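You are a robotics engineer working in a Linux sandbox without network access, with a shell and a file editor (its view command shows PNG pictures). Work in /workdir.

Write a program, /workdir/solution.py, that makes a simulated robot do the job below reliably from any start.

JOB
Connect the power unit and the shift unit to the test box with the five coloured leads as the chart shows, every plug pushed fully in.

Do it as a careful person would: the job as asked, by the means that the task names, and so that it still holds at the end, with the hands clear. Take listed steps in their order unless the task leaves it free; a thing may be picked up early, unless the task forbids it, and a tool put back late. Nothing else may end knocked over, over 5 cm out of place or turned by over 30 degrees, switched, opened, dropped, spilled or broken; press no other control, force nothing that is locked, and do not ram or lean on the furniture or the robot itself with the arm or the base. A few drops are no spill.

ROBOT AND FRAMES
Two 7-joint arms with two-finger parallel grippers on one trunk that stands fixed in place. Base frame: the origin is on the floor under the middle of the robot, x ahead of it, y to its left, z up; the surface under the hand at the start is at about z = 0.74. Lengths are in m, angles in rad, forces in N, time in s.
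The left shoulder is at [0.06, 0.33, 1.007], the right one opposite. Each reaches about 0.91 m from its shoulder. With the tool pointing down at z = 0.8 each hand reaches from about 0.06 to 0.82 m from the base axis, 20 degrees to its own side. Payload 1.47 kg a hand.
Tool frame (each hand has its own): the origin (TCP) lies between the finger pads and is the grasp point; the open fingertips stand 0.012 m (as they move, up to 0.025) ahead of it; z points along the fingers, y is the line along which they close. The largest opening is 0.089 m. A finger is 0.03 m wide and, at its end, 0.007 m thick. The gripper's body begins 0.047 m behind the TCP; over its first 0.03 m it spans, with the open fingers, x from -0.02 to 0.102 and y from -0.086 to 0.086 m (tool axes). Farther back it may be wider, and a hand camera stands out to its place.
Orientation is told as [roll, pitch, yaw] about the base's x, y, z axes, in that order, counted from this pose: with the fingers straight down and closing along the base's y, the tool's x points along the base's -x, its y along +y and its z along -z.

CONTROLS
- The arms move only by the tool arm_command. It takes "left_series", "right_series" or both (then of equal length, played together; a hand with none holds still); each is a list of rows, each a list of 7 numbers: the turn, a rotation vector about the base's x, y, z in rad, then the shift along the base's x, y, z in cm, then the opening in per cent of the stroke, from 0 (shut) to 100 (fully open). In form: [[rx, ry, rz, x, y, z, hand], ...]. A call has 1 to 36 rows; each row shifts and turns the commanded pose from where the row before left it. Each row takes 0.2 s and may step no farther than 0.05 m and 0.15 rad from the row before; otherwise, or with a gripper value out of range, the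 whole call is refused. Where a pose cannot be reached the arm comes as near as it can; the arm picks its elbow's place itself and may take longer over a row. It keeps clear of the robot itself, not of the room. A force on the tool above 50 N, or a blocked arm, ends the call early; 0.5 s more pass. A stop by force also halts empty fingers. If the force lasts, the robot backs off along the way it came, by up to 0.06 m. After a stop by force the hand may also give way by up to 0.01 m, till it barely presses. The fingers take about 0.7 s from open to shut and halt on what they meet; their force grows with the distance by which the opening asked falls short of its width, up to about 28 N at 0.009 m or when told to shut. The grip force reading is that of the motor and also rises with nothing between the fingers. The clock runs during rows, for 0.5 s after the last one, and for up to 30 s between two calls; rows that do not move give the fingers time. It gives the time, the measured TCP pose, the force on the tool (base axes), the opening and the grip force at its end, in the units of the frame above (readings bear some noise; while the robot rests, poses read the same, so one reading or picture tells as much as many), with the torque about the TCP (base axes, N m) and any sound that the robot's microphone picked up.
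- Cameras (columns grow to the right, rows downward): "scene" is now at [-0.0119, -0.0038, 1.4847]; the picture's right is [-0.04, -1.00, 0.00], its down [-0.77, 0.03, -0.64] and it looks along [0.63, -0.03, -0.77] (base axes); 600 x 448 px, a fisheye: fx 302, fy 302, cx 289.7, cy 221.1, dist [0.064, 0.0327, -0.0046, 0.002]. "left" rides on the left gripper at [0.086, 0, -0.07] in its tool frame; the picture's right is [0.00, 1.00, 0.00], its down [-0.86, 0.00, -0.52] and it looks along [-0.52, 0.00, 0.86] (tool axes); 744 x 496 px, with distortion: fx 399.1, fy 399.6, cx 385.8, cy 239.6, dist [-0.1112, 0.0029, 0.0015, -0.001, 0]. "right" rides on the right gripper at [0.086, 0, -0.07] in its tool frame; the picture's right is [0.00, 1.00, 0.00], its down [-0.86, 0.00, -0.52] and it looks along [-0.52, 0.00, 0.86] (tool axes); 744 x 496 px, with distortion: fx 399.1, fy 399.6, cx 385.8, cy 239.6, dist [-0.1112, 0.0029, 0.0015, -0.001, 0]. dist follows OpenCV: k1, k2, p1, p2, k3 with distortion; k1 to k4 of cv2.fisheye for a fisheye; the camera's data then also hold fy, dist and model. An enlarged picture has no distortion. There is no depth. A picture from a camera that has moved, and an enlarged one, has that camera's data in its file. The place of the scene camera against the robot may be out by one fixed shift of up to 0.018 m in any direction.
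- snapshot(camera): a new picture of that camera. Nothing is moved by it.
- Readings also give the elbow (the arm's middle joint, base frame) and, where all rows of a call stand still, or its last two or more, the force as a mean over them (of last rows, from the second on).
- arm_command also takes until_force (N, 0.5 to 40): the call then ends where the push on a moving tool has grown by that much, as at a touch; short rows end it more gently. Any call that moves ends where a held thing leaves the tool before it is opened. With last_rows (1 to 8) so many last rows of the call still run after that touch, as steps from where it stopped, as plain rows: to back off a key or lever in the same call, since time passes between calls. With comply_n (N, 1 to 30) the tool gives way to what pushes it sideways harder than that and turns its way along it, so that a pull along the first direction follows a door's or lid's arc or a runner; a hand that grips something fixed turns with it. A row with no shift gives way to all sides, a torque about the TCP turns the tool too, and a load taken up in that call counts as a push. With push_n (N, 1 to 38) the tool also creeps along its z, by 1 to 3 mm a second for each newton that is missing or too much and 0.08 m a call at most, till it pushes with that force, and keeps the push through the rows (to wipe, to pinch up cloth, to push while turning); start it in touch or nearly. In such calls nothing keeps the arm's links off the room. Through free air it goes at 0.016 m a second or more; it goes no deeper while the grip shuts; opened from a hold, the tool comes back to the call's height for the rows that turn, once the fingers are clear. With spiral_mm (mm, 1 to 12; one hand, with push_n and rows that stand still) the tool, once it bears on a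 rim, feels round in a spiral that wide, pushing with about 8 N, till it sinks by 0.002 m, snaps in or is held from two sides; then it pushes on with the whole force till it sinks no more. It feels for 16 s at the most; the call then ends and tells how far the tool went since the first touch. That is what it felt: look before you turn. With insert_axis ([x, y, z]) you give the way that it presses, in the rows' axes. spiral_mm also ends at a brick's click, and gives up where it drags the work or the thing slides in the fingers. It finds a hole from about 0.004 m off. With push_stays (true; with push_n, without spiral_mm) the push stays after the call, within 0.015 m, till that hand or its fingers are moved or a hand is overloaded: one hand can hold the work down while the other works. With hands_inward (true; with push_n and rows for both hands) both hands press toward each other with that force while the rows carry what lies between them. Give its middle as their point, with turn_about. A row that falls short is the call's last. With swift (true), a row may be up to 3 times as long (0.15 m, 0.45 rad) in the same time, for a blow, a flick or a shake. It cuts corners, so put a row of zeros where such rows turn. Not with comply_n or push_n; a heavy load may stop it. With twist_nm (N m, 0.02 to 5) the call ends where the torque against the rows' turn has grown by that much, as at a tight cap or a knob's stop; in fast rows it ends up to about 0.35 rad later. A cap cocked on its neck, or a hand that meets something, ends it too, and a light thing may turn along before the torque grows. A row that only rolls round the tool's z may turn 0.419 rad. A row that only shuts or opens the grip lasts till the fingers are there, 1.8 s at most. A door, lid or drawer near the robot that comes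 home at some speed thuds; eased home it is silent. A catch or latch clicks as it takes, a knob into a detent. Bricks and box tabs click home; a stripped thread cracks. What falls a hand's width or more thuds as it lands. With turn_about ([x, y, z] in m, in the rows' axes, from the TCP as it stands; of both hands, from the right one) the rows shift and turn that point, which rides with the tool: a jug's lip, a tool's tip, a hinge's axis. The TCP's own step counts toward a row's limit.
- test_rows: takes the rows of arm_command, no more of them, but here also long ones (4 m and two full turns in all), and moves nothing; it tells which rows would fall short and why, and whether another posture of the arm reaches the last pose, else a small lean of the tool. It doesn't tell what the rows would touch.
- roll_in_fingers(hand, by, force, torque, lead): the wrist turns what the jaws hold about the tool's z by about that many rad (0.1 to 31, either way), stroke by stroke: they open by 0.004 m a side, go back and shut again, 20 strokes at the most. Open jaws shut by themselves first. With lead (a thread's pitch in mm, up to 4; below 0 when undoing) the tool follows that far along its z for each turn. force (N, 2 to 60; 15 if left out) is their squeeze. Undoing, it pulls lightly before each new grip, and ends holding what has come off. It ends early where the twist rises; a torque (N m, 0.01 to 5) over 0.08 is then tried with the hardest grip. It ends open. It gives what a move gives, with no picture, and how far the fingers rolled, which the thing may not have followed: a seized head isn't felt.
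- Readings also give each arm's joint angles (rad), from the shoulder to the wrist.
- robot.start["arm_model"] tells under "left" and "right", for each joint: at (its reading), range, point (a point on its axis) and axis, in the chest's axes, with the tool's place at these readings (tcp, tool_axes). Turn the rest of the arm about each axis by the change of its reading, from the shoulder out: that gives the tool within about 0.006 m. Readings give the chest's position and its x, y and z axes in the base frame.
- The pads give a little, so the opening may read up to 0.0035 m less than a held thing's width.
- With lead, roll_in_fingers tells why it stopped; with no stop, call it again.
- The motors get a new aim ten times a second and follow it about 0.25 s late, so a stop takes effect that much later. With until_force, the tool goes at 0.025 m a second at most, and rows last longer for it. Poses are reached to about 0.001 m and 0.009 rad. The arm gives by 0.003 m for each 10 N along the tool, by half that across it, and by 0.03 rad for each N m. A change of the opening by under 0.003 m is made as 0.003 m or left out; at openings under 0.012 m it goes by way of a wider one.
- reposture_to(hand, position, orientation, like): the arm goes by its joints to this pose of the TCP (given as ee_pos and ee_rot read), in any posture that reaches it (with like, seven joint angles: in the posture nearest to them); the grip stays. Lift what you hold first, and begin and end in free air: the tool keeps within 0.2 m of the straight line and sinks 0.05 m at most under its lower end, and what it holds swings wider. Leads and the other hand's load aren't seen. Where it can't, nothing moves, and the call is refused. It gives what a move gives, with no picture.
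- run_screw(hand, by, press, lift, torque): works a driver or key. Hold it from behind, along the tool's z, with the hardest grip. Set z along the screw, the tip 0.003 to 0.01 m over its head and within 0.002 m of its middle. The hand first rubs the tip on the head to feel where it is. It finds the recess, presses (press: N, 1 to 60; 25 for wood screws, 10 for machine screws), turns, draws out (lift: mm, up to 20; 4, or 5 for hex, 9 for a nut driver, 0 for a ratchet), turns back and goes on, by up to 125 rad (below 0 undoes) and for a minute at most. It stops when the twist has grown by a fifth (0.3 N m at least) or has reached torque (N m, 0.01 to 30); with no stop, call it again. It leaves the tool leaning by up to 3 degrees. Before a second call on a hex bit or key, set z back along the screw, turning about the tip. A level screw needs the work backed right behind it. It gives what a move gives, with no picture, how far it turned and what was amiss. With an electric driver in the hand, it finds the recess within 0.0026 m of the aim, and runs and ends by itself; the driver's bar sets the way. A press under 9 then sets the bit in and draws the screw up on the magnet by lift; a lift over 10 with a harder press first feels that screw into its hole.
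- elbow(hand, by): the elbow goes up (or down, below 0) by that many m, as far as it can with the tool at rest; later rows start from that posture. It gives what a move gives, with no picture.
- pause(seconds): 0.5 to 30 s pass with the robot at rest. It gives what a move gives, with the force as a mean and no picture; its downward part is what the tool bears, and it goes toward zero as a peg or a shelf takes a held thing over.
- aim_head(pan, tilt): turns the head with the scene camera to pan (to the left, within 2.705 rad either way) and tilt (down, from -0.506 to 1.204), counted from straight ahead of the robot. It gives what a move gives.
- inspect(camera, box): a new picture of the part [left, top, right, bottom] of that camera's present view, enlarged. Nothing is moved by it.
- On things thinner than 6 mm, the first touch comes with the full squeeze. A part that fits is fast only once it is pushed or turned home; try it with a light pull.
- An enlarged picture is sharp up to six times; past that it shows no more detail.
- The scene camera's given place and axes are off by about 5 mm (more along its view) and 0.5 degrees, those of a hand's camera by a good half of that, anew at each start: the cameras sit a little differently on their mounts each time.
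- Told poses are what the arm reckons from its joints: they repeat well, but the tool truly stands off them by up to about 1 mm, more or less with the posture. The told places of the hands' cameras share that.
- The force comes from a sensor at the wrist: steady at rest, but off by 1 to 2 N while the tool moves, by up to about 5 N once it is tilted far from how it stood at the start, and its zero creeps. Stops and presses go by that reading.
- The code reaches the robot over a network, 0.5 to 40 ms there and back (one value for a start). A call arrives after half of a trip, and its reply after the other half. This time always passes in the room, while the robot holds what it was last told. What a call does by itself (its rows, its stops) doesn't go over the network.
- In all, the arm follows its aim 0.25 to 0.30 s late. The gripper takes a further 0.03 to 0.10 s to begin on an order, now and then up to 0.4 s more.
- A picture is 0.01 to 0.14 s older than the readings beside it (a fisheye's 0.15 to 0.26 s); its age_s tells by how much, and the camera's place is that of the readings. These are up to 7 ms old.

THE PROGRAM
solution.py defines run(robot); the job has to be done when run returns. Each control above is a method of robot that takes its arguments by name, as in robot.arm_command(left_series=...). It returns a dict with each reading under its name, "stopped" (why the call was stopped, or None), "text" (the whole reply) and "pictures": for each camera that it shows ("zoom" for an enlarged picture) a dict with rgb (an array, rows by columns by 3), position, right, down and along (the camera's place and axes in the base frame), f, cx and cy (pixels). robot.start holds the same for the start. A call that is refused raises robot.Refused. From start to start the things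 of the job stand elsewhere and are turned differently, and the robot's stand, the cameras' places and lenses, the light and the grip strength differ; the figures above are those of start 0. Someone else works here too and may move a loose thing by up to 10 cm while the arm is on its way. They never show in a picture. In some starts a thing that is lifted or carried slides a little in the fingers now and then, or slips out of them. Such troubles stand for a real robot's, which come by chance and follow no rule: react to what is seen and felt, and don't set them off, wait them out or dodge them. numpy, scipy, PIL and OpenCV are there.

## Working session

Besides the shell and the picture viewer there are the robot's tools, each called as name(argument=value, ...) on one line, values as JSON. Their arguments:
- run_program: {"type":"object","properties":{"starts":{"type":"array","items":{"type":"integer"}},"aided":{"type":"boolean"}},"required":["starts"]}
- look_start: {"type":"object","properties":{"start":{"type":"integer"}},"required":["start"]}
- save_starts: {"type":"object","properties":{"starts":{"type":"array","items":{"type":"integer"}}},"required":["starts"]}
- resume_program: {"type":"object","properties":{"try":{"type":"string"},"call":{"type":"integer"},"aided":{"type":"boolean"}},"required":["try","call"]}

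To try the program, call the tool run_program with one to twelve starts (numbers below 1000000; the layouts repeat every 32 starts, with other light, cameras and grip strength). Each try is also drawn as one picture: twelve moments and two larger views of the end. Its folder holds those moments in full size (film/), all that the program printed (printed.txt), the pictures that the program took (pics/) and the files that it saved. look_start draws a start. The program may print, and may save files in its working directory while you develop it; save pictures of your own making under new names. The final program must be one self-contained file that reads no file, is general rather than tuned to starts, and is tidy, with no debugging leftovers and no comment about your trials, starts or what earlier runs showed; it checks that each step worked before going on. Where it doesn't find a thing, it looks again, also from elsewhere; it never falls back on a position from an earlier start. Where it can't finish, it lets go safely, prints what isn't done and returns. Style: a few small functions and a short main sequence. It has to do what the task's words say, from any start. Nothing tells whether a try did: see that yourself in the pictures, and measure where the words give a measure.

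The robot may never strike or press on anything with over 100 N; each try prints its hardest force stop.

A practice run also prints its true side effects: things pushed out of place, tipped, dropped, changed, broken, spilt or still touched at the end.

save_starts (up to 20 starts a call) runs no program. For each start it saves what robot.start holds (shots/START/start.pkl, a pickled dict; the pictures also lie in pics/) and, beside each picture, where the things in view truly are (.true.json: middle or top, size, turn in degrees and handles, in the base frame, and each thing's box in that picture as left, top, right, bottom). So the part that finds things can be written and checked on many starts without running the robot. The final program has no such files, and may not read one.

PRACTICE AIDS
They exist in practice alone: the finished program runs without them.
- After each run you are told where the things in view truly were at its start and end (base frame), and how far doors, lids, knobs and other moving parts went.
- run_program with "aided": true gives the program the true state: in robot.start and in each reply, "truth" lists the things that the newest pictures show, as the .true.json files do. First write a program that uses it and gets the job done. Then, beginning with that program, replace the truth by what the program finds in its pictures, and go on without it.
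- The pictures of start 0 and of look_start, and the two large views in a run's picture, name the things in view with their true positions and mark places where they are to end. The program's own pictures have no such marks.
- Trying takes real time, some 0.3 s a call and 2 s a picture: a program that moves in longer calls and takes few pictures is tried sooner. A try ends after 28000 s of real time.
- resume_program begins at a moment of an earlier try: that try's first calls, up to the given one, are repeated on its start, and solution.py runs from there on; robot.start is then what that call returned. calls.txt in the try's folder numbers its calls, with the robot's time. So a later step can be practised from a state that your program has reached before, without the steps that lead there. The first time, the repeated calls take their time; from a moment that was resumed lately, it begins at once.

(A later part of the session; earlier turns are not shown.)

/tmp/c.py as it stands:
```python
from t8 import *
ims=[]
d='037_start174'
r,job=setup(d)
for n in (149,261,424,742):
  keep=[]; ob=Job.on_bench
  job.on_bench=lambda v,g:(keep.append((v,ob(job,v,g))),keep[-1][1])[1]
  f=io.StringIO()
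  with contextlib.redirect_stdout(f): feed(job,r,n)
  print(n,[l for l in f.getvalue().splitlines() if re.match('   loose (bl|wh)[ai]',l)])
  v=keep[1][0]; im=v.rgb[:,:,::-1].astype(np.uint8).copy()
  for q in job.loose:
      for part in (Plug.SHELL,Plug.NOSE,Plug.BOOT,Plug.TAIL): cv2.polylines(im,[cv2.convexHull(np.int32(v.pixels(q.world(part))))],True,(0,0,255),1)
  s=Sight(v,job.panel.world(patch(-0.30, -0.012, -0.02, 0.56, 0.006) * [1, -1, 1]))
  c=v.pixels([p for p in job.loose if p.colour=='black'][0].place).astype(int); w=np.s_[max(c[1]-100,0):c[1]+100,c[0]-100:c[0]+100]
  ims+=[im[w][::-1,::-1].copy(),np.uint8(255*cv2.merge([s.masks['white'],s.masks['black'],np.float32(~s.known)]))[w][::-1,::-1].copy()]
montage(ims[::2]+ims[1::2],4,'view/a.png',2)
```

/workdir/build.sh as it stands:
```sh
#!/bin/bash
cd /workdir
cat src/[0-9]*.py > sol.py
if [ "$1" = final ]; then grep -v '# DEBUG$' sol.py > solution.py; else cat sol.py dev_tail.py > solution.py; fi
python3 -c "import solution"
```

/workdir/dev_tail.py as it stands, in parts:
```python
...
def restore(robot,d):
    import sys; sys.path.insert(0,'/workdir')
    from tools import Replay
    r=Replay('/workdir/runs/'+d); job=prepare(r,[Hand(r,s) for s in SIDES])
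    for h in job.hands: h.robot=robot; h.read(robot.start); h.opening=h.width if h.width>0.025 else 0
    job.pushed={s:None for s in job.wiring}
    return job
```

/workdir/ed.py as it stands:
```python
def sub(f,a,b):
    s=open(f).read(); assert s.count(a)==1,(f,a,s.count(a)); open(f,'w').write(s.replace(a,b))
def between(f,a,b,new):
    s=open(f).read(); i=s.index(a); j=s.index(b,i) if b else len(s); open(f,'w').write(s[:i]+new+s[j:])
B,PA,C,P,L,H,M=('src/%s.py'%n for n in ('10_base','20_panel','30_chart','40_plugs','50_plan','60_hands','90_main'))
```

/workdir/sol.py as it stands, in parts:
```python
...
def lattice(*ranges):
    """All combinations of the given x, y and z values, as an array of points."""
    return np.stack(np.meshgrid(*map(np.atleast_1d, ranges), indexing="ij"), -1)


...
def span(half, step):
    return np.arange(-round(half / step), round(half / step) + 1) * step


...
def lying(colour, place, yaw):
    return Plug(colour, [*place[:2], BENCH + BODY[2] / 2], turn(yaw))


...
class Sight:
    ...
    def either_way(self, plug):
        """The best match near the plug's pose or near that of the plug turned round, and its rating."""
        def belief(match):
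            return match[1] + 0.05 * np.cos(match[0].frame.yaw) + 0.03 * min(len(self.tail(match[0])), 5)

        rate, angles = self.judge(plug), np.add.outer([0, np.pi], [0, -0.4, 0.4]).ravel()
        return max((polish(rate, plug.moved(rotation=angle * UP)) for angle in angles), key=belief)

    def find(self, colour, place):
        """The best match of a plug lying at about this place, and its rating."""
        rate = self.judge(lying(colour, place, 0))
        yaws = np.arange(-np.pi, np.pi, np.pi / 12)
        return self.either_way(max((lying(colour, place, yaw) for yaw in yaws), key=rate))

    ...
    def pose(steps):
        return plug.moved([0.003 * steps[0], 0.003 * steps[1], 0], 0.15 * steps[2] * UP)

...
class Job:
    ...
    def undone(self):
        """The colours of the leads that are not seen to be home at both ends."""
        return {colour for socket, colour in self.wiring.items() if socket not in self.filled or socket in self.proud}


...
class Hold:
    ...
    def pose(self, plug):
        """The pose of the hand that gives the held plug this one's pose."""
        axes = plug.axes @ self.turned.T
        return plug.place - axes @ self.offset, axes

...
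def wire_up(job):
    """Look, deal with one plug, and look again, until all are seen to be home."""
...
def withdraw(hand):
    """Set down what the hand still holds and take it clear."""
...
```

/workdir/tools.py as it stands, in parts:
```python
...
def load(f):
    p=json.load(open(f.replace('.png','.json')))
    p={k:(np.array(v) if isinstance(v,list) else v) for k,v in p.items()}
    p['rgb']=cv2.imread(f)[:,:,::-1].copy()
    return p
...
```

View /workdir/view/a.png

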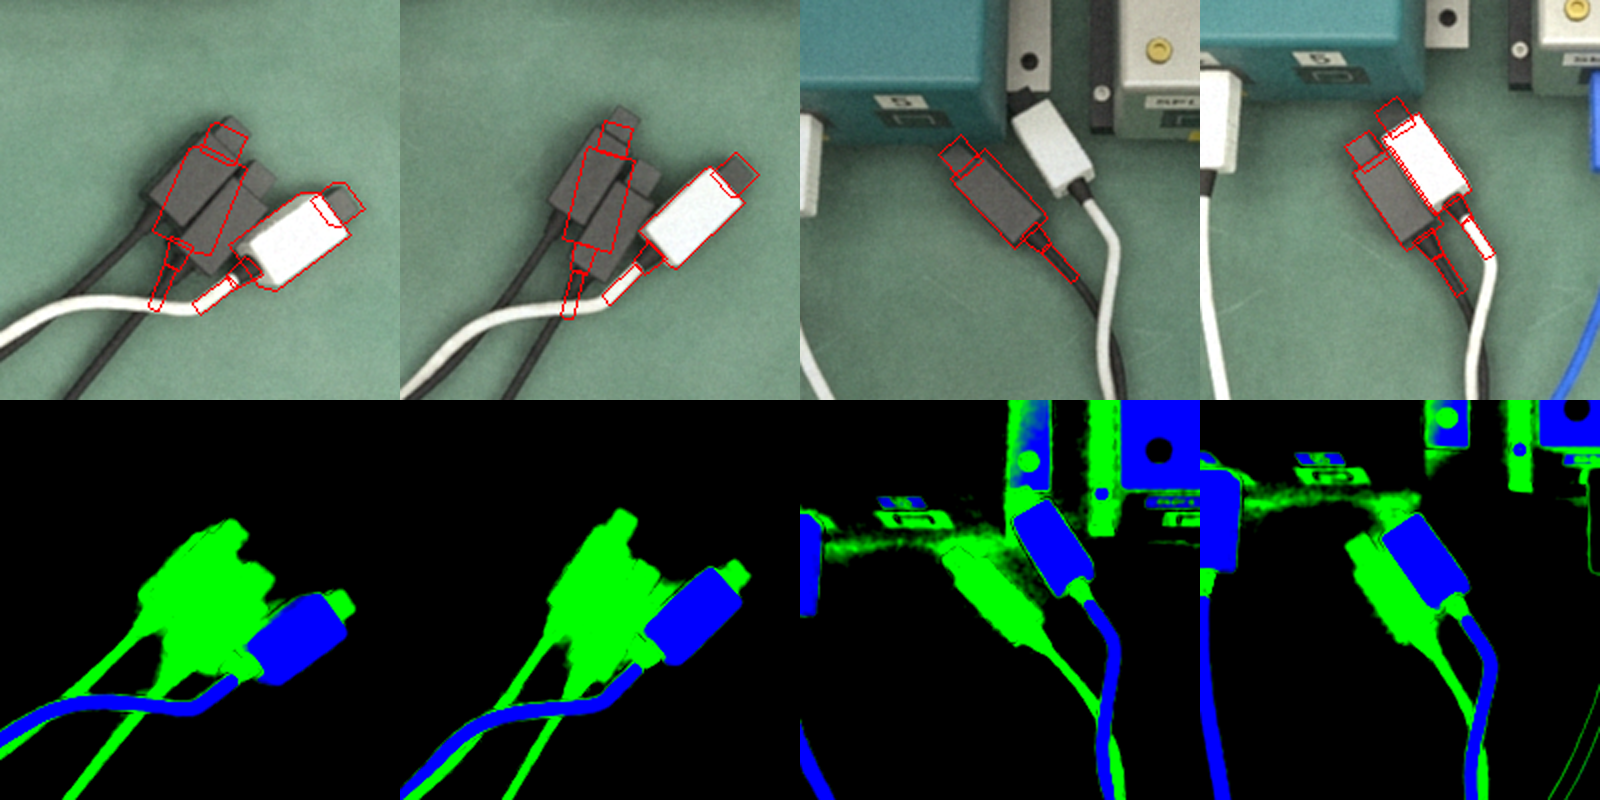

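```bash
cd /workdir && cat > /tmp/e.py <<'E'
from ed import *
sub(P,'''        yaws = np.arange(-np.pi, np.pi, np.pi / 12)
        return self.either_way(max((lying(colour, place, yaw) for yaw in yaws), key=rate))''','''        poses = lattice(span(0.007, 0.007), span(0.007, 0.007), np.arange(-np.pi, np.pi, np.pi / 12)).reshape(-1, 3)
        return self.either_way(max((lying(colour, place[:2] + pose[:2], pose[2]) for pose in poses), key=rate))''')
E
PYTHONPATH=.:$PYTHONPATH python3 /tmp/e.py && ./build.sh && time PYTHONPATH=.:$PYTHONPATH python3 /tmp/c.py | cut -c1-400; cat > exp_tail.py <<'E'

def _run(robot):
    job = restore(robot, '037_start178')
    wire_up(job)
    for hand in job.hands: withdraw(hand)
    print('!', job.undone())
E
cat sol.py dev_tail.py exp_tail.py > solution.py
```

```text
149 ['   loose black [-0.09  -0.281] -28 0.88 truth d=[5.5 4.5 0. ] dyaw=-18 tilt=90', '   loose white [-0.105 -0.314] -57 0.61 truth d=[-0.3  0.2  1. ] dyaw=-3 tilt=84']
261 ['   loose black [-0.086 -0.18 ] -16 0.85 truth d=[7.  4.2 0. ] dyaw=-18 tilt=90', '   loose white [-0.093 -0.216] -48 0.75 truth d=[-0.2  0.8  2. ] dyaw=-1 tilt=82']
424 ['   loose black [-0.022 -0.117] 43 0.76 truth d=[-1.3  0.9  0. ] dyaw=2 tilt=90']
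742 ['   loose white [-0.026 -0.121] 35 0.83 truth d=[-0.2  0.4  2. ] dyaw=1 tilt=83', '   loose black [-0.041 -0.11 ] 35 0.77 truth d=[0.7 1.  0. ] dyaw=1 tilt=90']
real	0m7.014s
user	0m7.181s
sys	0m0.274s
```

resume_program(try="037_start178", call=314, aided=true)

```text
start 178: the program ran to its end; ended at 669 s after 64 calls; force stops 0; side effects: none; picture: runs/040_start178/film.png
truly, at the start (base frame, m): red lead middle [0.315, 0.358, 0.743]; red plug middle [0.433, 0.393, 0.747], turned -87.0 degrees; red plug middle [0.436, 0.337, 0.747], turned -87.0 degrees; yellow lead middle [0.303, 0.163, 0.744]; yellow plug middle [0.418, 0.233, 0.747], turned -69.0 degrees; yellow plug middle [0.41, 0.173, 0.747], turned -61.0 degrees; blue lead middle [0.345, 0.1, 0.745]; blue plug middle [0.474, 0.077, 0.747], turned -89.0 degrees; blue plug middle [0.455, 0.131, 0.747], turned -93.0 degrees; white lead middle [0.348, 0.026, 0.745]; white plug middle [0.43, -0.065, 0.747], turned -127.0 degrees; white plug middle [0.462, -0.021, 0.747], turned -124.0 degrees; black lead middle [0.343, -0.161, 0.743]; black plug middle [0.455, -0.212, 0.747], turned -101.0 degrees; black plug middle [0.466, -0.157, 0.747], turned -101.0 degrees
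truly, at the end (base frame, m): red lead middle [0.475, 0.274, 0.813]; red plug middle [0.513, 0.363, 0.782], turned -90.0 degrees; red plug middle [0.512, 0.146, 0.782], turned -93.0 degrees; yellow lead middle [0.398, 0.25, 0.762]; yellow plug middle [0.513, 0.307, 0.782], turned -90.0 degrees; yellow plug middle [0.513, 0.19, 0.782], turned -90.0 degrees; blue lead middle [0.415, -0.012, 0.762]; blue plug middle [0.513, -0.095, 0.782], turned -89.0 degrees; blue plug middle [0.513, 0.1, 0.782], turned -90.0 degrees; white lead middle [0.417, -0.063, 0.764]; white plug middle [0.513, -0.194, 0.782], turned -91.0 degrees; white plug middle [0.513, 0.055, 0.782], turned -91.0 degrees; black lead middle [0.4, -0.067, 0.762]; black plug middle [0.513, -0.145, 0.782], turned -90.0 degrees; black plug middle [0.513, 0.01, 0.782], turned -90.0 degrees
! filled 10 setbacks 1 proud 0
! set()
```

```bash
cd /workdir && grep -v "check\|loose" runs/040_start178/log.txt | cut -c1-170 | head -50
```

```text
   effort (np.float64(0.32470333176120786), 0) []
PLUG blue left [-0.0648  0.0141] 10 -> 0.0 8  
   close [-0.1  1. ] -1.2 0.84 truth d=[-1.4 -0.7  4. ] dyaw=-0 tilt=90
   grasp (3, -9.0, 0.0, False, 'ok')
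   down 0.0005 None
   width 0.0224
   effort (np.float64(0.5045325441714216), 0) []
PLUG blue left [-0.0653  0.0152] 11 -> 0.0 23  
   close [0.6 0.8] -1.3 0.85 truth d=[-1.7 -0.7  4. ] dyaw=-1 tilt=90
   grasp (48, -5.0, -2.0, False, 'ok')
   down 0.0 None
   width 0.0228
   lean 0.6 0.0256 stopped in row 6 (left hand): the force on the tool changed by as much as was asked; the commanded pose now lies on the row's line, as far along as the
   lean -0.6 0.0181 None
   fit 1 1.0 -1.2 truth d=[-1.7  0.3 -0.3] dyaw=-1 tilt=91
   fit 3 1.0 -0.8 truth d=[-1.8  0.5  0.3] dyaw=-0 tilt=91
   pushed 22 [ 2.3 -0.7  0. ] ['heard: snap'] 0.0181 stopped in row 2 (left hand): it sank and bears again, or is held from two sides; the commanded pose is now the measu
PLUG reseat white 49
   down 0.0005 None
   width 0.0181
   pushed 25 [-1.9  0.1  1.1] [] 0.0181 None
! filled 10 setbacks 1 proud 0
! set()
cpu 4.18728527
```

```bash
cd /workdir && cat > /tmp/e.py <<'E'
from ed import *
sub(P,'''        poses = lattice(span(0.007, 0.007), span(0.007, 0.007), np.arange(-np.pi, np.pi, np.pi / 12)).reshape(-1, 3)
        return self.either_way(max((lying(colour, place[:2] + pose[:2], pose[2]) for pose in poses), key=rate))''','''        yaws = np.arange(-np.pi, np.pi, np.pi / 12)
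        return self.either_way(max((lying(colour, place, yaw) for yaw in yaws), key=rate))''')
E
PYTHONPATH=.:$PYTHONPATH python3 /tmp/e.py && ./build.sh; cat > /tmp/c.py <<'E'
import pickle,glob,numpy as np
for d in sorted(glob.glob('runs/03[0-7]*')):
    try: s,log=pickle.load(open(d+'/rec.pkl','rb'))
    except Exception: continue
    for i,(n,kw,r) in enumerate(log):
        if r.get('stopped') and 'passed its limit' in r['stopped']:
            side='left' if 'left_series' in kw else 'right'
            print(d,i+1,side,len(kw[side+'_series']),np.round(kw[side+'_series'][0],2),kw.get('until_force'),'before',log[i-1][2][side+'_ee_pos'],log[i-1][2][side+'_force'],'after',r[side+'_ee_pos'],r[side+'_force']); print('     ',r['stopped'][:330])
E
python3 /tmp/c.py; grep -h "shove" runs/03[0-7]*/log.txt | wc -l;  grep -h -A1 "press.*True" runs/03[0-7]*/log.txt | grep shove | cut -c1-70
```

```text
runs/031_start34 213 left 11 [-0.00e+00  3.00e-02 -0.00e+00  1.95e+00 -3.68e+00 -3.10e-01  1.00e+02] None before [0.2994, 0.4798, 1.0096] [-0.2, -0.6, -0.5] after [0.4648, 0.1644, 0.9872] [-0.3, 0.0, -1.0]
      stopped in row 11 (right hand): the force on the tool passed its limit at 50 N (the readings are from after the stop) (hand on the other arm); the commanded pose is now the measured one
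runs/033_start79 179 right 30 [ 0.    0.    0.   -0.09 -0.05  0.    1.13] 5 before [0.3556, -0.2507, 0.7783] [2.6, 1.4, 2.4] after [0.3479, -0.2547, 0.7781] [0.2, -0.4, 1.2]
      stopped in row 10 (right hand): the force on the tool passed its limit at 50 N (the readings are from after the stop); the commanded pose is now the measured one
runs/037_start174 415 right 36 [ 0.    0.    0.   -0.09  0.03  0.    1.13] 5 before [0.5487, -0.1732, 0.7786] [-0.3, 0.2, 2.6] after [0.5416, -0.1718, 0.7786] [-0.1, 0.2, 1.3]
      stopped in row 8 (right hand): the force on the tool passed its limit at 50 N (the readings are from after the stop); the commanded pose is now the measured one
runs/037_start174 591 right 36 [ 0.    0.    0.   -0.04 -0.09  0.    1.13] 5 before [0.522, -0.1824, 0.7787] [-0.5, 0.0, 2.2] after [0.5167, -0.1924, 0.7791] [0.2, 0.3, 0.3]
      stopped in row 14 (right hand): the force on the tool passed its limit at 50 N (the readings are from after the stop); the commanded pose is now the measured one
92
   shove [-25.  12.] [-25.  11.] 
   shove [-37. -25.] [-37. -23.] 
   shove [-25.  12.] [-24.  11.] 
   shove [-25. -38.] [-23. -37.] 
   shove [-25.  12.] [-25.  11.] 
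   shove [-37. -12.] [-36. -12.] 
   shove [-50. -38.] [-50. -38.] 
   shove [-62.  62.] [-62.  62.] 
   shove [ 0. 25.] [-0. 25.] 
   shove [13. 25.] [11. 25.] 
   shove [13. 25.] [11. 25.] 
   shove [13. 25.] [11. 25.] 
   shove [ 0. 25.] [-1. 25.] 
   shove [  0. -38.] [ -0. -11.]  the force on the tool changed by as 
   shove [-88. -50.] [-73. -40.] : the force on the tool passed its li
   shove [-100.   25.] [-9.  1.]  the force on the tool changed by as 
   shove [-88.  12.] [-5.  0.] the force on the tool changed by as muc
   shove [-88.  25.] [-36.  10.]  the force on the tool changed by as 
   shove [-25.  13.] [-5.  1.]  the force on the tool changed by as mu
   shove [-25.  25.] [-26.  26.] 
   shove [-25.  12.] [-25.  11.] 
   shove [-37. -12.] [-36. -12.] 
   shove [-37. -25.] [-36. -23.] 
   shove [ 0. 25.] [-0. 25.] 
   shove [ 0. 25.] [1. 9.] : the force on the tool changed by as mu
   shove [13. 38.] [12. 35.] 
   shove [-12.  25.] [-4. 10.] : the force on the tool changed by as m
   shove [-37.  13.] [-29.   9.] : the force on the tool changed by as
   shove [-37.  25.] [-36.  23.] 
   shove [-37.  13.] [-7.  1.]  the force on the tool passed its limit
   shove [-37.  13.] [-36.  12.] 
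   shove [-37.  13.] [-34.  12.] : the force on the tool changed by as
   shove [-25.  13.] [-25.  11.] 
   shove [-25.  13.] [-26.  12.] 
   shove [-50.   0.] [-50.  -0.] 
   shove [-37.   0.] [-17.  -0.] : the force on the tool changed by as
   shove [-25. -50.] [-23. -50.] 
   shove [-25. -50.] [ -5. -10.] : the force on the tool passed its li
   shove [-50.  13.] [-52.  11.] 
   shove [-50.  13.] [-52.  10.] 
   shove [-88.   0.] [-88.   0.] 
   shove [-13.  25.] [-10.  25.] 
```

```bash
cd /workdir && ./build.sh
```

```text
(no output)
```

run_program(starts=[174,178,70,238,242,104,143,129,75,81,69,73], aided=true)

```text
start 174: the program ran to its end; ended at 472 s after 267 calls; force stops 0; side effects: none; picture: runs/041_start174/film.png
truly, at the start (base frame, m): red lead middle [0.353, 0.184, 0.743]; red plug middle [0.468, 0.229, 0.747], turned -82.0 degrees; red plug middle [0.476, 0.173, 0.747], turned -82.0 degrees; yellow lead middle [0.377, 0.061, 0.743]; yellow plug middle [0.486, 0.115, 0.747], turned -74.0 degrees; yellow plug middle [0.501, 0.062, 0.747], turned -81.0 degrees; blue lead middle [0.383, -0.059, 0.743]; blue plug middle [0.507, -0.07, 0.747], turned -81.0 degrees; blue plug middle [0.496, -0.014, 0.747], turned -85.0 degrees; white lead middle [0.408, -0.2, 0.744]; white plug middle [0.538, -0.193, 0.747], turned -78.0 degrees; white plug middle [0.508, -0.142, 0.747], turned -79.0 degrees; black lead middle [0.395, -0.239, 0.744]; black plug middle [0.499, -0.31, 0.747], turned -110.0 degrees; black plug middle [0.515, -0.25, 0.747], turned -111.0 degrees
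truly, at the end (base frame, m): red lead middle [0.457, 0.104, 0.768]; red plug middle [0.563, 0.213, 0.782], turned -89.0 degrees; red plug middle [0.563, -0.005, 0.782], turned -91.0 degrees; yellow lead middle [0.448, 0.1, 0.762]; yellow plug middle [0.563, 0.157, 0.782], turned -90.0 degrees; yellow plug middle [0.563, 0.04, 0.782], turned -90.0 degrees; blue lead middle [0.454, -0.147, 0.769]; blue plug middle [0.563, -0.245, 0.782], turned -90.0 degrees; blue plug middle [0.563, -0.05, 0.782], turned -90.0 degrees; white lead middle [0.464, -0.22, 0.77]; white plug middle [0.563, -0.345, 0.782], turned -90.0 degrees; white plug middle [0.563, -0.095, 0.782], turned -89.0 degrees; black lead middle [0.45, -0.218, 0.763]; black plug middle [0.563, -0.295, 0.782], turned -90.0 degrees; black plug middle [0.563, -0.14, 0.782], turned -90.0 degrees
! filled 10 setbacks 1 proud 0

start 178: the program ran to its end; ended at 539 s after 287 calls; force stops 0; side effects: none; picture: runs/041_start178/film.png
truly, at the start (base frame, m): red lead middle [0.315, 0.358, 0.743]; red plug middle [0.433, 0.393, 0.747], turned -87.0 degrees; red plug middle [0.436, 0.337, 0.747], turned -87.0 degrees; yellow lead middle [0.303, 0.163, 0.744]; yellow plug middle [0.418, 0.233, 0.747], turned -69.0 degrees; yellow plug middle [0.41, 0.173, 0.747], turned -61.0 degrees; blue lead middle [0.345, 0.1, 0.745]; blue plug middle [0.474, 0.077, 0.747], turned -89.0 degrees; blue plug middle [0.455, 0.131, 0.747], turned -93.0 degrees; white lead middle [0.348, 0.026, 0.745]; white plug middle [0.43, -0.065, 0.747], turned -127.0 degrees; white plug middle [0.462, -0.021, 0.747], turned -124.0 degrees; black lead middle [0.343, -0.161, 0.743]; black plug middle [0.455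, -0.212, 0.747], turned -101.0 degrees; black plug middle [0.466, -0.157, 0.747], turned -101.0 degrees
truly, at the end (base frame, m): red lead middle [0.408, 0.254, 0.768]; red plug middle [0.513, 0.363, 0.782], turned -90.0 degrees; red plug middle [0.513, 0.145, 0.782], turned -90.0 degrees; yellow lead middle [0.398, 0.248, 0.762]; yellow plug middle [0.513, 0.307, 0.782], turned -90.0 degrees; yellow plug middle [0.513, 0.19, 0.782], turned -90.0 degrees; blue lead middle [0.413, -0.023, 0.765]; blue plug middle [0.513, -0.095, 0.782], turned -90.0 degrees; blue plug middle [0.513, 0.1, 0.782], turned -89.0 degrees; white lead middle [0.416, -0.064, 0.768]; white plug middle [0.513, -0.195, 0.782], turned -91.0 degrees; white plug middle [0.513, 0.055, 0.782], turned -90.0 degrees; black lead middle [0.4, -0.068, 0.762]; black plug middle [0.513, -0.145, 0.782], turned -90.0 degrees; black plug middle [0.513, 0.01, 0.782], turned -89.0 degrees
! filled 10 setbacks 1 proud 0

start 70: the program ran to its end; ended at 527 s after 270 calls; force stops 0; side effects: none; picture: runs/041_start70/film.png
truly, at the start (base frame, m): red lead middle [0.378, 0.205, 0.743]; red plug middle [0.477, 0.279, 0.747], turned -66.0 degrees; red plug middle [0.499, 0.227, 0.747], turned -66.0 degrees; yellow lead middle [0.283, 0.059, 0.744]; yellow plug middle [0.405, 0.076, 0.747], turned -94.0 degrees; yellow plug middle [0.399, 0.021, 0.747], turned -96.0 degrees; blue lead middle [0.364, 0.088, 0.743]; blue plug middle [0.479, 0.044, 0.747], turned -98.0 degrees; blue plug middle [0.487, 0.099, 0.747], turned -98.0 degrees; white lead middle [0.309, -0.149, 0.743]; white plug middle [0.427, -0.182, 0.747], turned -92.0 degrees; white plug middle [0.429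, -0.126, 0.747], turned -92.0 degrees; black lead middle [0.26, -0.259, 0.743]; black plug middle [0.373, -0.308, 0.747], turned -100.0 degrees; black plug middle [0.383, -0.253, 0.747], turned -100.0 degrees
truly, at the end (base frame, m): red lead middle [0.409, 0.104, 0.763]; red plug middle [0.513, 0.213, 0.782], turned -90.0 degrees; red plug middle [0.513, -0.005, 0.782], turned -90.0 degrees; yellow lead middle [0.398, 0.098, 0.763]; yellow plug middle [0.513, 0.157, 0.782], turned -89.0 degrees; yellow plug middle [0.513, 0.04, 0.782], turned -90.0 degrees; blue lead middle [0.404, -0.147, 0.768]; blue plug middle [0.513, -0.244, 0.782], turned -91.0 degrees; blue plug middle [0.513, -0.05, 0.783], turned -89.0 degrees; white lead middle [0.415, -0.221, 0.767]; white plug middle [0.513, -0.345, 0.782], turned -90.0 degrees; white plug middle [0.513, -0.095, 0.782], turned -89.0 degrees; black lead middle [0.4, -0.218, 0.762]; black plug middle [0.513, -0.294, 0.782], turned -90.0 degrees; black plug middle [0.513, -0.14, 0.782], turned -89.0 degrees
! filled 10 setbacks 1 proud 0

start 238: the program ran to its end; ended at 494 s after 267 calls; force stops 0; side effects: none; picture: runs/041_start238/film.png
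truly, at the start (base frame, m): red lead middle [0.353, 0.184, 0.743]; red plug middle [0.468, 0.229, 0.747], turned -82.0 degrees; red plug middle [0.476, 0.173, 0.747], turned -82.0 degrees; yellow lead middle [0.377, 0.061, 0.743]; yellow plug middle [0.486, 0.115, 0.747], turned -74.0 degrees; yellow plug middle [0.501, 0.062, 0.747], turned -81.0 degrees; blue lead middle [0.383, -0.059, 0.743]; blue plug middle [0.507, -0.07, 0.747], turned -81.0 degrees; blue plug middle [0.496, -0.014, 0.747], turned -85.0 degrees; white lead middle [0.408, -0.2, 0.744]; white plug middle [0.538, -0.193, 0.747], turned -78.0 degrees; white plug middle [0.508, -0.142, 0.747], turned -79.0 degrees; black lead middle [0.395, -0.239, 0.744]; black plug middle [0.499, -0.31, 0.747], turned -110.0 degrees; black plug middle [0.515, -0.25, 0.747], turned -111.0 degrees
truly, at the end (base frame, m): red lead middle [0.457, 0.104, 0.768]; red plug middle [0.563, 0.213, 0.782], turned -89.0 degrees; red plug middle [0.563, -0.005, 0.782], turned -91.0 degrees; yellow lead middle [0.448, 0.1, 0.762]; yellow plug middle [0.563, 0.157, 0.782], turned -90.0 degrees; yellow plug middle [0.563, 0.04, 0.782], turned -90.0 degrees; blue lead middle [0.454, -0.147, 0.768]; blue plug middle [0.563, -0.245, 0.782], turned -90.0 degrees; blue plug middle [0.563, -0.05, 0.782], turned -90.0 degrees; white lead middle [0.464, -0.22, 0.77]; white plug middle [0.563, -0.345, 0.782], turned -90.0 degrees; white plug middle [0.563, -0.095, 0.782], turned -89.0 degrees; black lead middle [0.45, -0.218, 0.763]; black plug middle [0.563, -0.295, 0.782], turned -90.0 degrees; black plug middle [0.563, -0.14, 0.782], turned -90.0 degrees
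! filled 10 setbacks 1 proud 0

start 242: the program ran to its end; ended at 835 s after 411 calls; force stops 0; side effects: none; picture: runs/041_start242/film.png
truly, at the start (base frame, m): red lead middle [0.315, 0.358, 0.743]; red plug middle [0.433, 0.393, 0.747], turned -87.0 degrees; red plug middle [0.436, 0.337, 0.747], turned -87.0 degrees; yellow lead middle [0.303, 0.163, 0.744]; yellow plug middle [0.418, 0.233, 0.747], turned -69.0 degrees; yellow plug middle [0.41, 0.173, 0.747], turned -61.0 degrees; blue lead middle [0.345, 0.1, 0.745]; blue plug middle [0.474, 0.077, 0.747], turned -89.0 degrees; blue plug middle [0.455, 0.131, 0.747], turned -93.0 degrees; white lead middle [0.348, 0.026, 0.745]; white plug middle [0.43, -0.065, 0.747], turned -127.0 degrees; white plug middle [0.462, -0.021, 0.747], turned -124.0 degrees; black lead middle [0.343, -0.161, 0.743]; black plug middle [0.455, -0.212, 0.747], turned -101.0 degrees; black plug middle [0.466, -0.157, 0.747], turned -101.0 degrees
truly, at the end (base frame, m): red lead middle [0.412, 0.237, 0.768]; red plug middle [0.513, 0.363, 0.782], turned -89.0 degrees; red plug middle [0.513, 0.145, 0.782], turned -89.0 degrees; yellow lead middle [0.398, 0.248, 0.762]; yellow plug middle [0.513, 0.307, 0.782], turned -90.0 degrees; yellow plug middle [0.513, 0.19, 0.782], turned -90.0 degrees; blue lead middle [0.426, 0.039, 0.763]; blue plug middle [0.513, -0.094, 0.782], turned -91.0 degrees; blue plug middle [0.513, 0.1, 0.782], turned -92.0 degrees; white lead middle [0.416, -0.067, 0.774]; white plug middle [0.513, -0.195, 0.782], turned -90.0 degrees; white plug middle [0.513, 0.055, 0.782], turned -89.0 degrees; black lead middle [0.4, -0.067, 0.763]; black plug middle [0.513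, -0.145, 0.782], turned -90.0 degrees; black plug middle [0.513, 0.01, 0.782], turned -89.0 degrees
! filled 10 setbacks 7 proud 0

start 104: the program ran to its end; ended at 480 s after 271 calls; force stops 0; side effects: none; picture: runs/041_start104/film.png
truly, at the start (base frame, m): red lead middle [0.312, 0.219, 0.743]; red plug middle [0.402, 0.304, 0.747], turned -60.0 degrees; red plug middle [0.43, 0.255, 0.747], turned -60.0 degrees; yellow lead middle [0.258, 0.082, 0.743]; yellow plug middle [0.363, 0.146, 0.747], turned -72.0 degrees; yellow plug middle [0.38, 0.093, 0.747], turned -72.0 degrees; blue lead middle [0.26, -0.028, 0.761]; blue plug middle [0.378, -0.008, 0.749], turned -65.0 degrees; blue plug middle [0.358, 0.043, 0.75], turned -143.0 degrees; white lead middle [0.303, -0.047, 0.743]; white plug middle [0.401, -0.122, 0.747], turned -112.0 degrees; white plug middle [0.424, -0.07, 0.747], turned -115.0 degrees; black lead middle [0.248, -0.231, 0.743]; black plug middle [0.365, -0.269, 0.747], turned -95.0 degrees; black plug middle [0.37, -0.213, 0.747], turned -95.0 degrees
truly, at the end (base frame, m): red lead middle [0.359, 0.154, 0.763]; red plug middle [0.463, 0.263, 0.782], turned -90.0 degrees; red plug middle [0.463, 0.045, 0.782], turned -91.0 degrees; yellow lead middle [0.348, 0.149, 0.762]; yellow plug middle [0.463, 0.207, 0.782], turned -90.0 degrees; yellow plug middle [0.463, 0.09, 0.782], turned -91.0 degrees; blue lead middle [0.367, -0.097, 0.779]; blue plug middle [0.463, -0.195, 0.782], turned 90.0 degrees; blue plug middle [0.463, 0.0, 0.782], turned 90.0 degrees; white lead middle [0.365, -0.172, 0.767]; white plug middle [0.463, -0.294, 0.782], turned -91.0 degrees; white plug middle [0.463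, -0.045, 0.782], turned -89.0 degrees; black lead middle [0.352, -0.174, 0.761]; black plug middle [0.463, -0.245, 0.782], turned -90.0 degrees; black plug middle [0.463, -0.09, 0.782], turned -89.0 degrees
! filled 10 setbacks 1 proud 0

start 143: the program ran to its end; ended at 555 s after 317 calls; force stops 0; side effects: none; picture: runs/041_start143/film.png
truly, at the start (base frame, m): red lead middle [0.246, 0.304, 0.743]; red plug middle [0.367, 0.282, 0.747], turned -113.0 degrees; red plug middle [0.345, 0.231, 0.747], turned -113.0 degrees; yellow lead middle [0.28, 0.11, 0.743]; yellow plug middle [0.398, 0.145, 0.747], turned -87.0 degrees; yellow plug middle [0.401, 0.089, 0.747], turned -87.0 degrees; blue lead middle [0.29, -0.064, 0.743]; blue plug middle [0.413, -0.051, 0.747], turned -71.0 degrees; blue plug middle [0.394, 0.002, 0.747], turned -71.0 degrees; white lead middle [0.277, -0.192, 0.744]; white plug middle [0.395, -0.155, 0.747], turned -59.0 degrees; white plug middle [0.366, -0.107, 0.747], turned -60.0 degrees; black lead middle [0.243, -0.233, 0.743]; black plug middle [0.359, -0.275, 0.747], turned -96.0 degrees; black plug middle [0.365, -0.216, 0.747], turned -96.0 degrees
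truly, at the end (base frame, m): red lead middle [0.358, 0.154, 0.768]; red plug middle [0.463, 0.263, 0.782], turned -89.0 degrees; red plug middle [0.463, 0.045, 0.782], turned -90.0 degrees; yellow lead middle [0.348, 0.15, 0.762]; yellow plug middle [0.463, 0.207, 0.782], turned -90.0 degrees; yellow plug middle [0.463, 0.09, 0.782], turned -90.0 degrees; blue lead middle [0.353, -0.097, 0.773]; blue plug middle [0.463, -0.195, 0.782], turned -91.0 degrees; blue plug middle [0.463, 0.0, 0.782], turned -90.0 degrees; white lead middle [0.363, -0.172, 0.776]; white plug middle [0.463, -0.295, 0.782], turned -90.0 degrees; white plug middle [0.463, -0.045, 0.782], turned -89.0 degrees; black lead middle [0.358, -0.182, 0.77]; black plug middle [0.463, -0.245, 0.782], turned -90.0 degrees; black plug middle [0.463, -0.09, 0.782], turned -90.0 degrees
! filled 10 setbacks 3 proud 0

start 129: the program ran to its end; ended at 450 s after 256 calls; force stops 0; side effects: none; picture: runs/041_start129/film.png
truly, at the start (base frame, m): red lead middle [0.33, 0.372, 0.743]; red plug middle [0.442, 0.321, 0.747], turned -128.0 degrees; red plug middle [0.408, 0.276, 0.747], turned -128.0 degrees; yellow lead middle [0.296, 0.19, 0.743]; yellow plug middle [0.418, 0.177, 0.747], turned -109.0 degrees; yellow plug middle [0.399, 0.124, 0.747], turned -109.0 degrees; blue lead middle [0.282, 0.014, 0.743]; blue plug middle [0.406, 0.014, 0.747], turned -77.0 degrees; blue plug middle [0.393, 0.068, 0.747], turned -77.0 degrees; white lead middle [0.267, -0.114, 0.744]; white plug middle [0.39, -0.117, 0.748], turned -78.0 degrees; white plug middle [0.379, -0.062, 0.747], turned -80.0 degrees; black lead middle [0.304, -0.166, 0.744]; black plug middle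 [0.392, -0.252, 0.747], turned -120.0 degrees; black plug middle [0.422, -0.204, 0.747], turned -122.0 degrees
truly, at the end (base frame, m): red lead middle [0.359, 0.154, 0.763]; red plug middle [0.463, 0.263, 0.782], turned -90.0 degrees; red plug middle [0.463, 0.045, 0.782], turned -90.0 degrees; yellow lead middle [0.348, 0.148, 0.762]; yellow plug middle [0.463, 0.207, 0.782], turned -90.0 degrees; yellow plug middle [0.463, 0.09, 0.782], turned -90.0 degrees; blue lead middle [0.354, -0.098, 0.766]; blue plug middle [0.463, -0.195, 0.782], turned -90.0 degrees; blue plug middle [0.463, 0.0, 0.782], turned -90.0 degrees; white lead middle [0.365, -0.17, 0.767]; white plug middle [0.463, -0.295, 0.782], turned -91.0 degrees; white plug middle [0.463, -0.045, 0.782], turned -89.0 degrees; black lead middle [0.35, -0.168, 0.762]; black plug middle [0.463, -0.245, 0.782], turned -90.0 degrees; black plug middle [0.463, -0.09, 0.782], turned -89.0 degrees
! filled 10 setbacks 0 proud 0

start 75: the program ran to its end; ended at 811 s after 431 calls; force stops 0; side effects: none; picture: runs/041_start75/film.png
truly, at the start (base frame, m): red lead middle [0.304, 0.197, 0.743]; red plug middle [0.421, 0.232, 0.747], turned -84.0 degrees; red plug middle [0.426, 0.177, 0.747], turned -89.0 degrees; yellow lead middle [0.314, 0.104, 0.743]; yellow plug middle [0.436, 0.086, 0.747], turned -112.0 degrees; yellow plug middle [0.416, 0.037, 0.747], turned -112.0 degrees; blue lead middle [0.277, -0.092, 0.743]; blue plug middle [0.4, -0.097, 0.747], turned -79.0 degrees; blue plug middle [0.389, -0.042, 0.747], turned -79.0 degrees; white lead middle [0.265, -0.238, 0.746]; white plug middle [0.383, -0.207, 0.748], turned -60.0 degrees; white plug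 middle [0.358, -0.156, 0.747], turned -62.0 degrees; black lead middle [0.257, -0.27, 0.743]; black plug middle [0.378, -0.305, 0.747], turned -96.0 degrees; black plug middle [0.372, -0.262, 0.747], turned -102.0 degrees
truly, at the end (base frame, m): red lead middle [0.358, 0.104, 0.768]; red plug middle [0.463, 0.213, 0.782], turned -90.0 degrees; red plug middle [0.463, -0.005, 0.782], turned -91.0 degrees; yellow lead middle [0.348, 0.099, 0.762]; yellow plug middle [0.463, 0.157, 0.782], turned -90.0 degrees; yellow plug middle [0.463, 0.04, 0.782], turned -89.0 degrees; blue lead middle [0.354, -0.146, 0.766]; blue plug middle [0.463, -0.244, 0.782], turned -91.0 degrees; blue plug middle [0.463, -0.05, 0.782], turned -90.0 degrees; white lead middle [0.365, -0.227, 0.769]; white plug middle [0.463, -0.345, 0.782], turned -90.0 degrees; white plug middle [0.463, -0.095, 0.782], turned -90.0 degrees; black lead middle [0.351, -0.219, 0.761]; black plug middle [0.463, -0.295, 0.782], turned -90.0 degrees; black plug middle [0.463, -0.14, 0.782], turned -89.0 degrees
! filled 10 setbacks 5 proud 0

start 81: the program ran to its end; ended at 1293 s after 756 calls; force stops 0; side effects: none; picture: runs/041_start81/film.png
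truly, at the start (base frame, m): red lead middle [0.375, 0.171, 0.743]; red plug middle [0.481, 0.234, 0.747], turned -72.0 degrees; red plug middle [0.497, 0.18, 0.747], turned -72.0 degrees; yellow lead middle [0.341, 0.045, 0.743]; yellow plug middle [0.461, 0.072, 0.747], turned -91.0 degrees; yellow plug middle [0.46, 0.016, 0.747], turned -91.0 degrees; blue lead middle [0.323, -0.061, 0.744]; blue plug middle [0.444, -0.08, 0.748], turned -85.0 degrees; blue plug middle [0.442, -0.024, 0.747], turned -86.0 degrees; white lead middle [0.357, -0.111, 0.744]; white plug middle [0.434, -0.205, 0.747], turned -126.0 degrees; white plug middle [0.47, -0.161, 0.747], turned -128.0 degrees; black lead middle [0.382, -0.289, 0.743]; black plug middle [0.497, -0.333, 0.747], turned -98.0 degrees; black plug middle [0.504, -0.278, 0.747], turned -98.0 degrees
truly, at the end (base frame, m): red lead middle [0.408, 0.104, 0.768]; red plug middle [0.513, 0.213, 0.782], turned -89.0 degrees; red plug middle [0.513, -0.005, 0.782], turned -90.0 degrees; yellow lead middle [0.398, 0.097, 0.763]; yellow plug middle [0.513, 0.157, 0.782], turned -90.0 degrees; yellow plug middle [0.513, 0.04, 0.782], turned -90.0 degrees; blue lead middle [0.405, -0.147, 0.762]; blue plug middle [0.513, -0.245, 0.782], turned -90.0 degrees; blue plug middle [0.513, -0.05, 0.782], turned -90.0 degrees; white lead middle [0.416, -0.23, 0.769]; white plug middle [0.513, -0.345, 0.782], turned -90.0 degrees; white plug middle [0.513, -0.095, 0.782], turned -89.0 degrees; black lead middle [0.416, -0.218, 0.765]; black plug middle [0.513, -0.14, 0.782], turned -90.0 degrees; black plug middle [0.513, -0.295, 0.782], turned -91.0 degrees
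! filled 10 setbacks 10 proud 0

start 69: the program ran to its end; ended at 476 s after 275 calls; force stops 0; side effects: none; picture: runs/041_start69/film.png
truly, at the start (base frame, m): red lead middle [0.332, 0.051, 0.743]; red plug middle [0.453, 0.073, 0.747], turned -93.0 degrees; red plug middle [0.45, 0.017, 0.747], turned -93.0 degrees; yellow lead middle [0.406, 0.056, 0.751]; yellow plug middle [0.524, 0.077, 0.747], turned -94.0 degrees; yellow plug middle [0.52, 0.021, 0.747], turned -95.0 degrees; blue lead middle [0.403, -0.067, 0.743]; blue plug middle [0.496, -0.147, 0.747], turned -118.0 degrees; blue plug middle [0.522, -0.098, 0.747], turned -118.0 degrees; white lead middle [0.411, -0.206, 0.743]; white plug middle [0.526, -0.249, 0.747], turned -97.0 degrees; white plug middle [0.533, -0.194, 0.747], turned -97.0 degrees; black lead middle [0.411, -0.441, 0.743]; black plug middle [0.532, -0.417, 0.747], turned -66.0 degrees; black plug middle [0.509, -0.366, 0.747], turned -65.0 degrees
truly, at the end (base frame, m): red lead middle [0.458, 0.054, 0.765]; red plug middle [0.563, 0.163, 0.782], turned -89.0 degrees; red plug middle [0.563, -0.055, 0.782], turned -90.0 degrees; yellow lead middle [0.451, 0.046, 0.767]; yellow plug middle [0.563, 0.107, 0.782], turned -90.0 degrees; yellow plug middle [0.563, -0.01, 0.782], turned -90.0 degrees; blue lead middle [0.455, -0.197, 0.762]; blue plug middle [0.563, -0.294, 0.782], turned -91.0 degrees; blue plug middle [0.563, -0.1, 0.782], turned -89.0 degrees; white lead middle [0.465, -0.27, 0.767]; white plug middle [0.563, -0.395, 0.782], turned -90.0 degrees; white plug middle [0.563, -0.145, 0.782], turned -90.0 degrees; black lead middle [0.45, -0.268, 0.763]; black plug middle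 [0.563, -0.345, 0.782], turned -90.0 degrees; black plug middle [0.563, -0.19, 0.782], turned -90.0 degrees
! filled 10 setbacks 1 proud 0

start 73: the program ran to its end; ended at 573 s after 346 calls; force stops 0; side effects: none; picture: runs/041_start73/film.png
truly, at the start (base frame, m): red lead middle [0.288, 0.196, 0.743]; red plug middle [0.403, 0.241, 0.747], turned -82.0 degrees; red plug middle [0.411, 0.185, 0.747], turned -82.0 degrees; yellow lead middle [0.286, 0.046, 0.743]; yellow plug middle [0.379, 0.127, 0.747], turned -62.0 degrees; yellow plug middle [0.404, 0.077, 0.747], turned -65.0 degrees; blue lead middle [0.265, -0.021, 0.744]; blue plug middle [0.381, -0.045, 0.747], turned -89.0 degrees; blue plug middle [0.388, -0.012, 0.747], turned -96.0 degrees; white lead middle [0.259, -0.122, 0.743]; white plug middle [0.376, -0.16, 0.747], turned -95.0 degrees; white plug middle [0.38, -0.104, 0.747], turned -95.0 degrees; black lead middle [0.32, -0.272, 0.743]; black plug middle [0.434, -0.318, 0.747], turned -99.0 degrees; black plug middle [0.443, -0.262, 0.747], turned -99.0 degrees
truly, at the end (base frame, m): red lead middle [0.359, 0.154, 0.763]; red plug middle [0.463, 0.263, 0.782], turned -90.0 degrees; red plug middle [0.463, 0.045, 0.782], turned -91.0 degrees; yellow lead middle [0.347, 0.149, 0.763]; yellow plug middle [0.463, 0.207, 0.782], turned -90.0 degrees; yellow plug middle [0.463, 0.09, 0.782], turned -91.0 degrees; blue lead middle [0.355, -0.099, 0.762]; blue plug middle [0.463, -0.195, 0.782], turned -90.0 degrees; blue plug middle [0.463, 0.0, 0.782], turned -88.0 degrees; white lead middle [0.365, -0.17, 0.768]; white plug middle [0.463, -0.295, 0.782], turned -90.0 degrees; white plug middle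 [0.463, -0.045, 0.782], turned -89.0 degrees; black lead middle [0.35, -0.168, 0.763]; black plug middle [0.463, -0.245, 0.782], turned -90.0 degrees; black plug middle [0.463, -0.09, 0.782], turned -90.0 degrees
! filled 10 setbacks 5 proud 0
```

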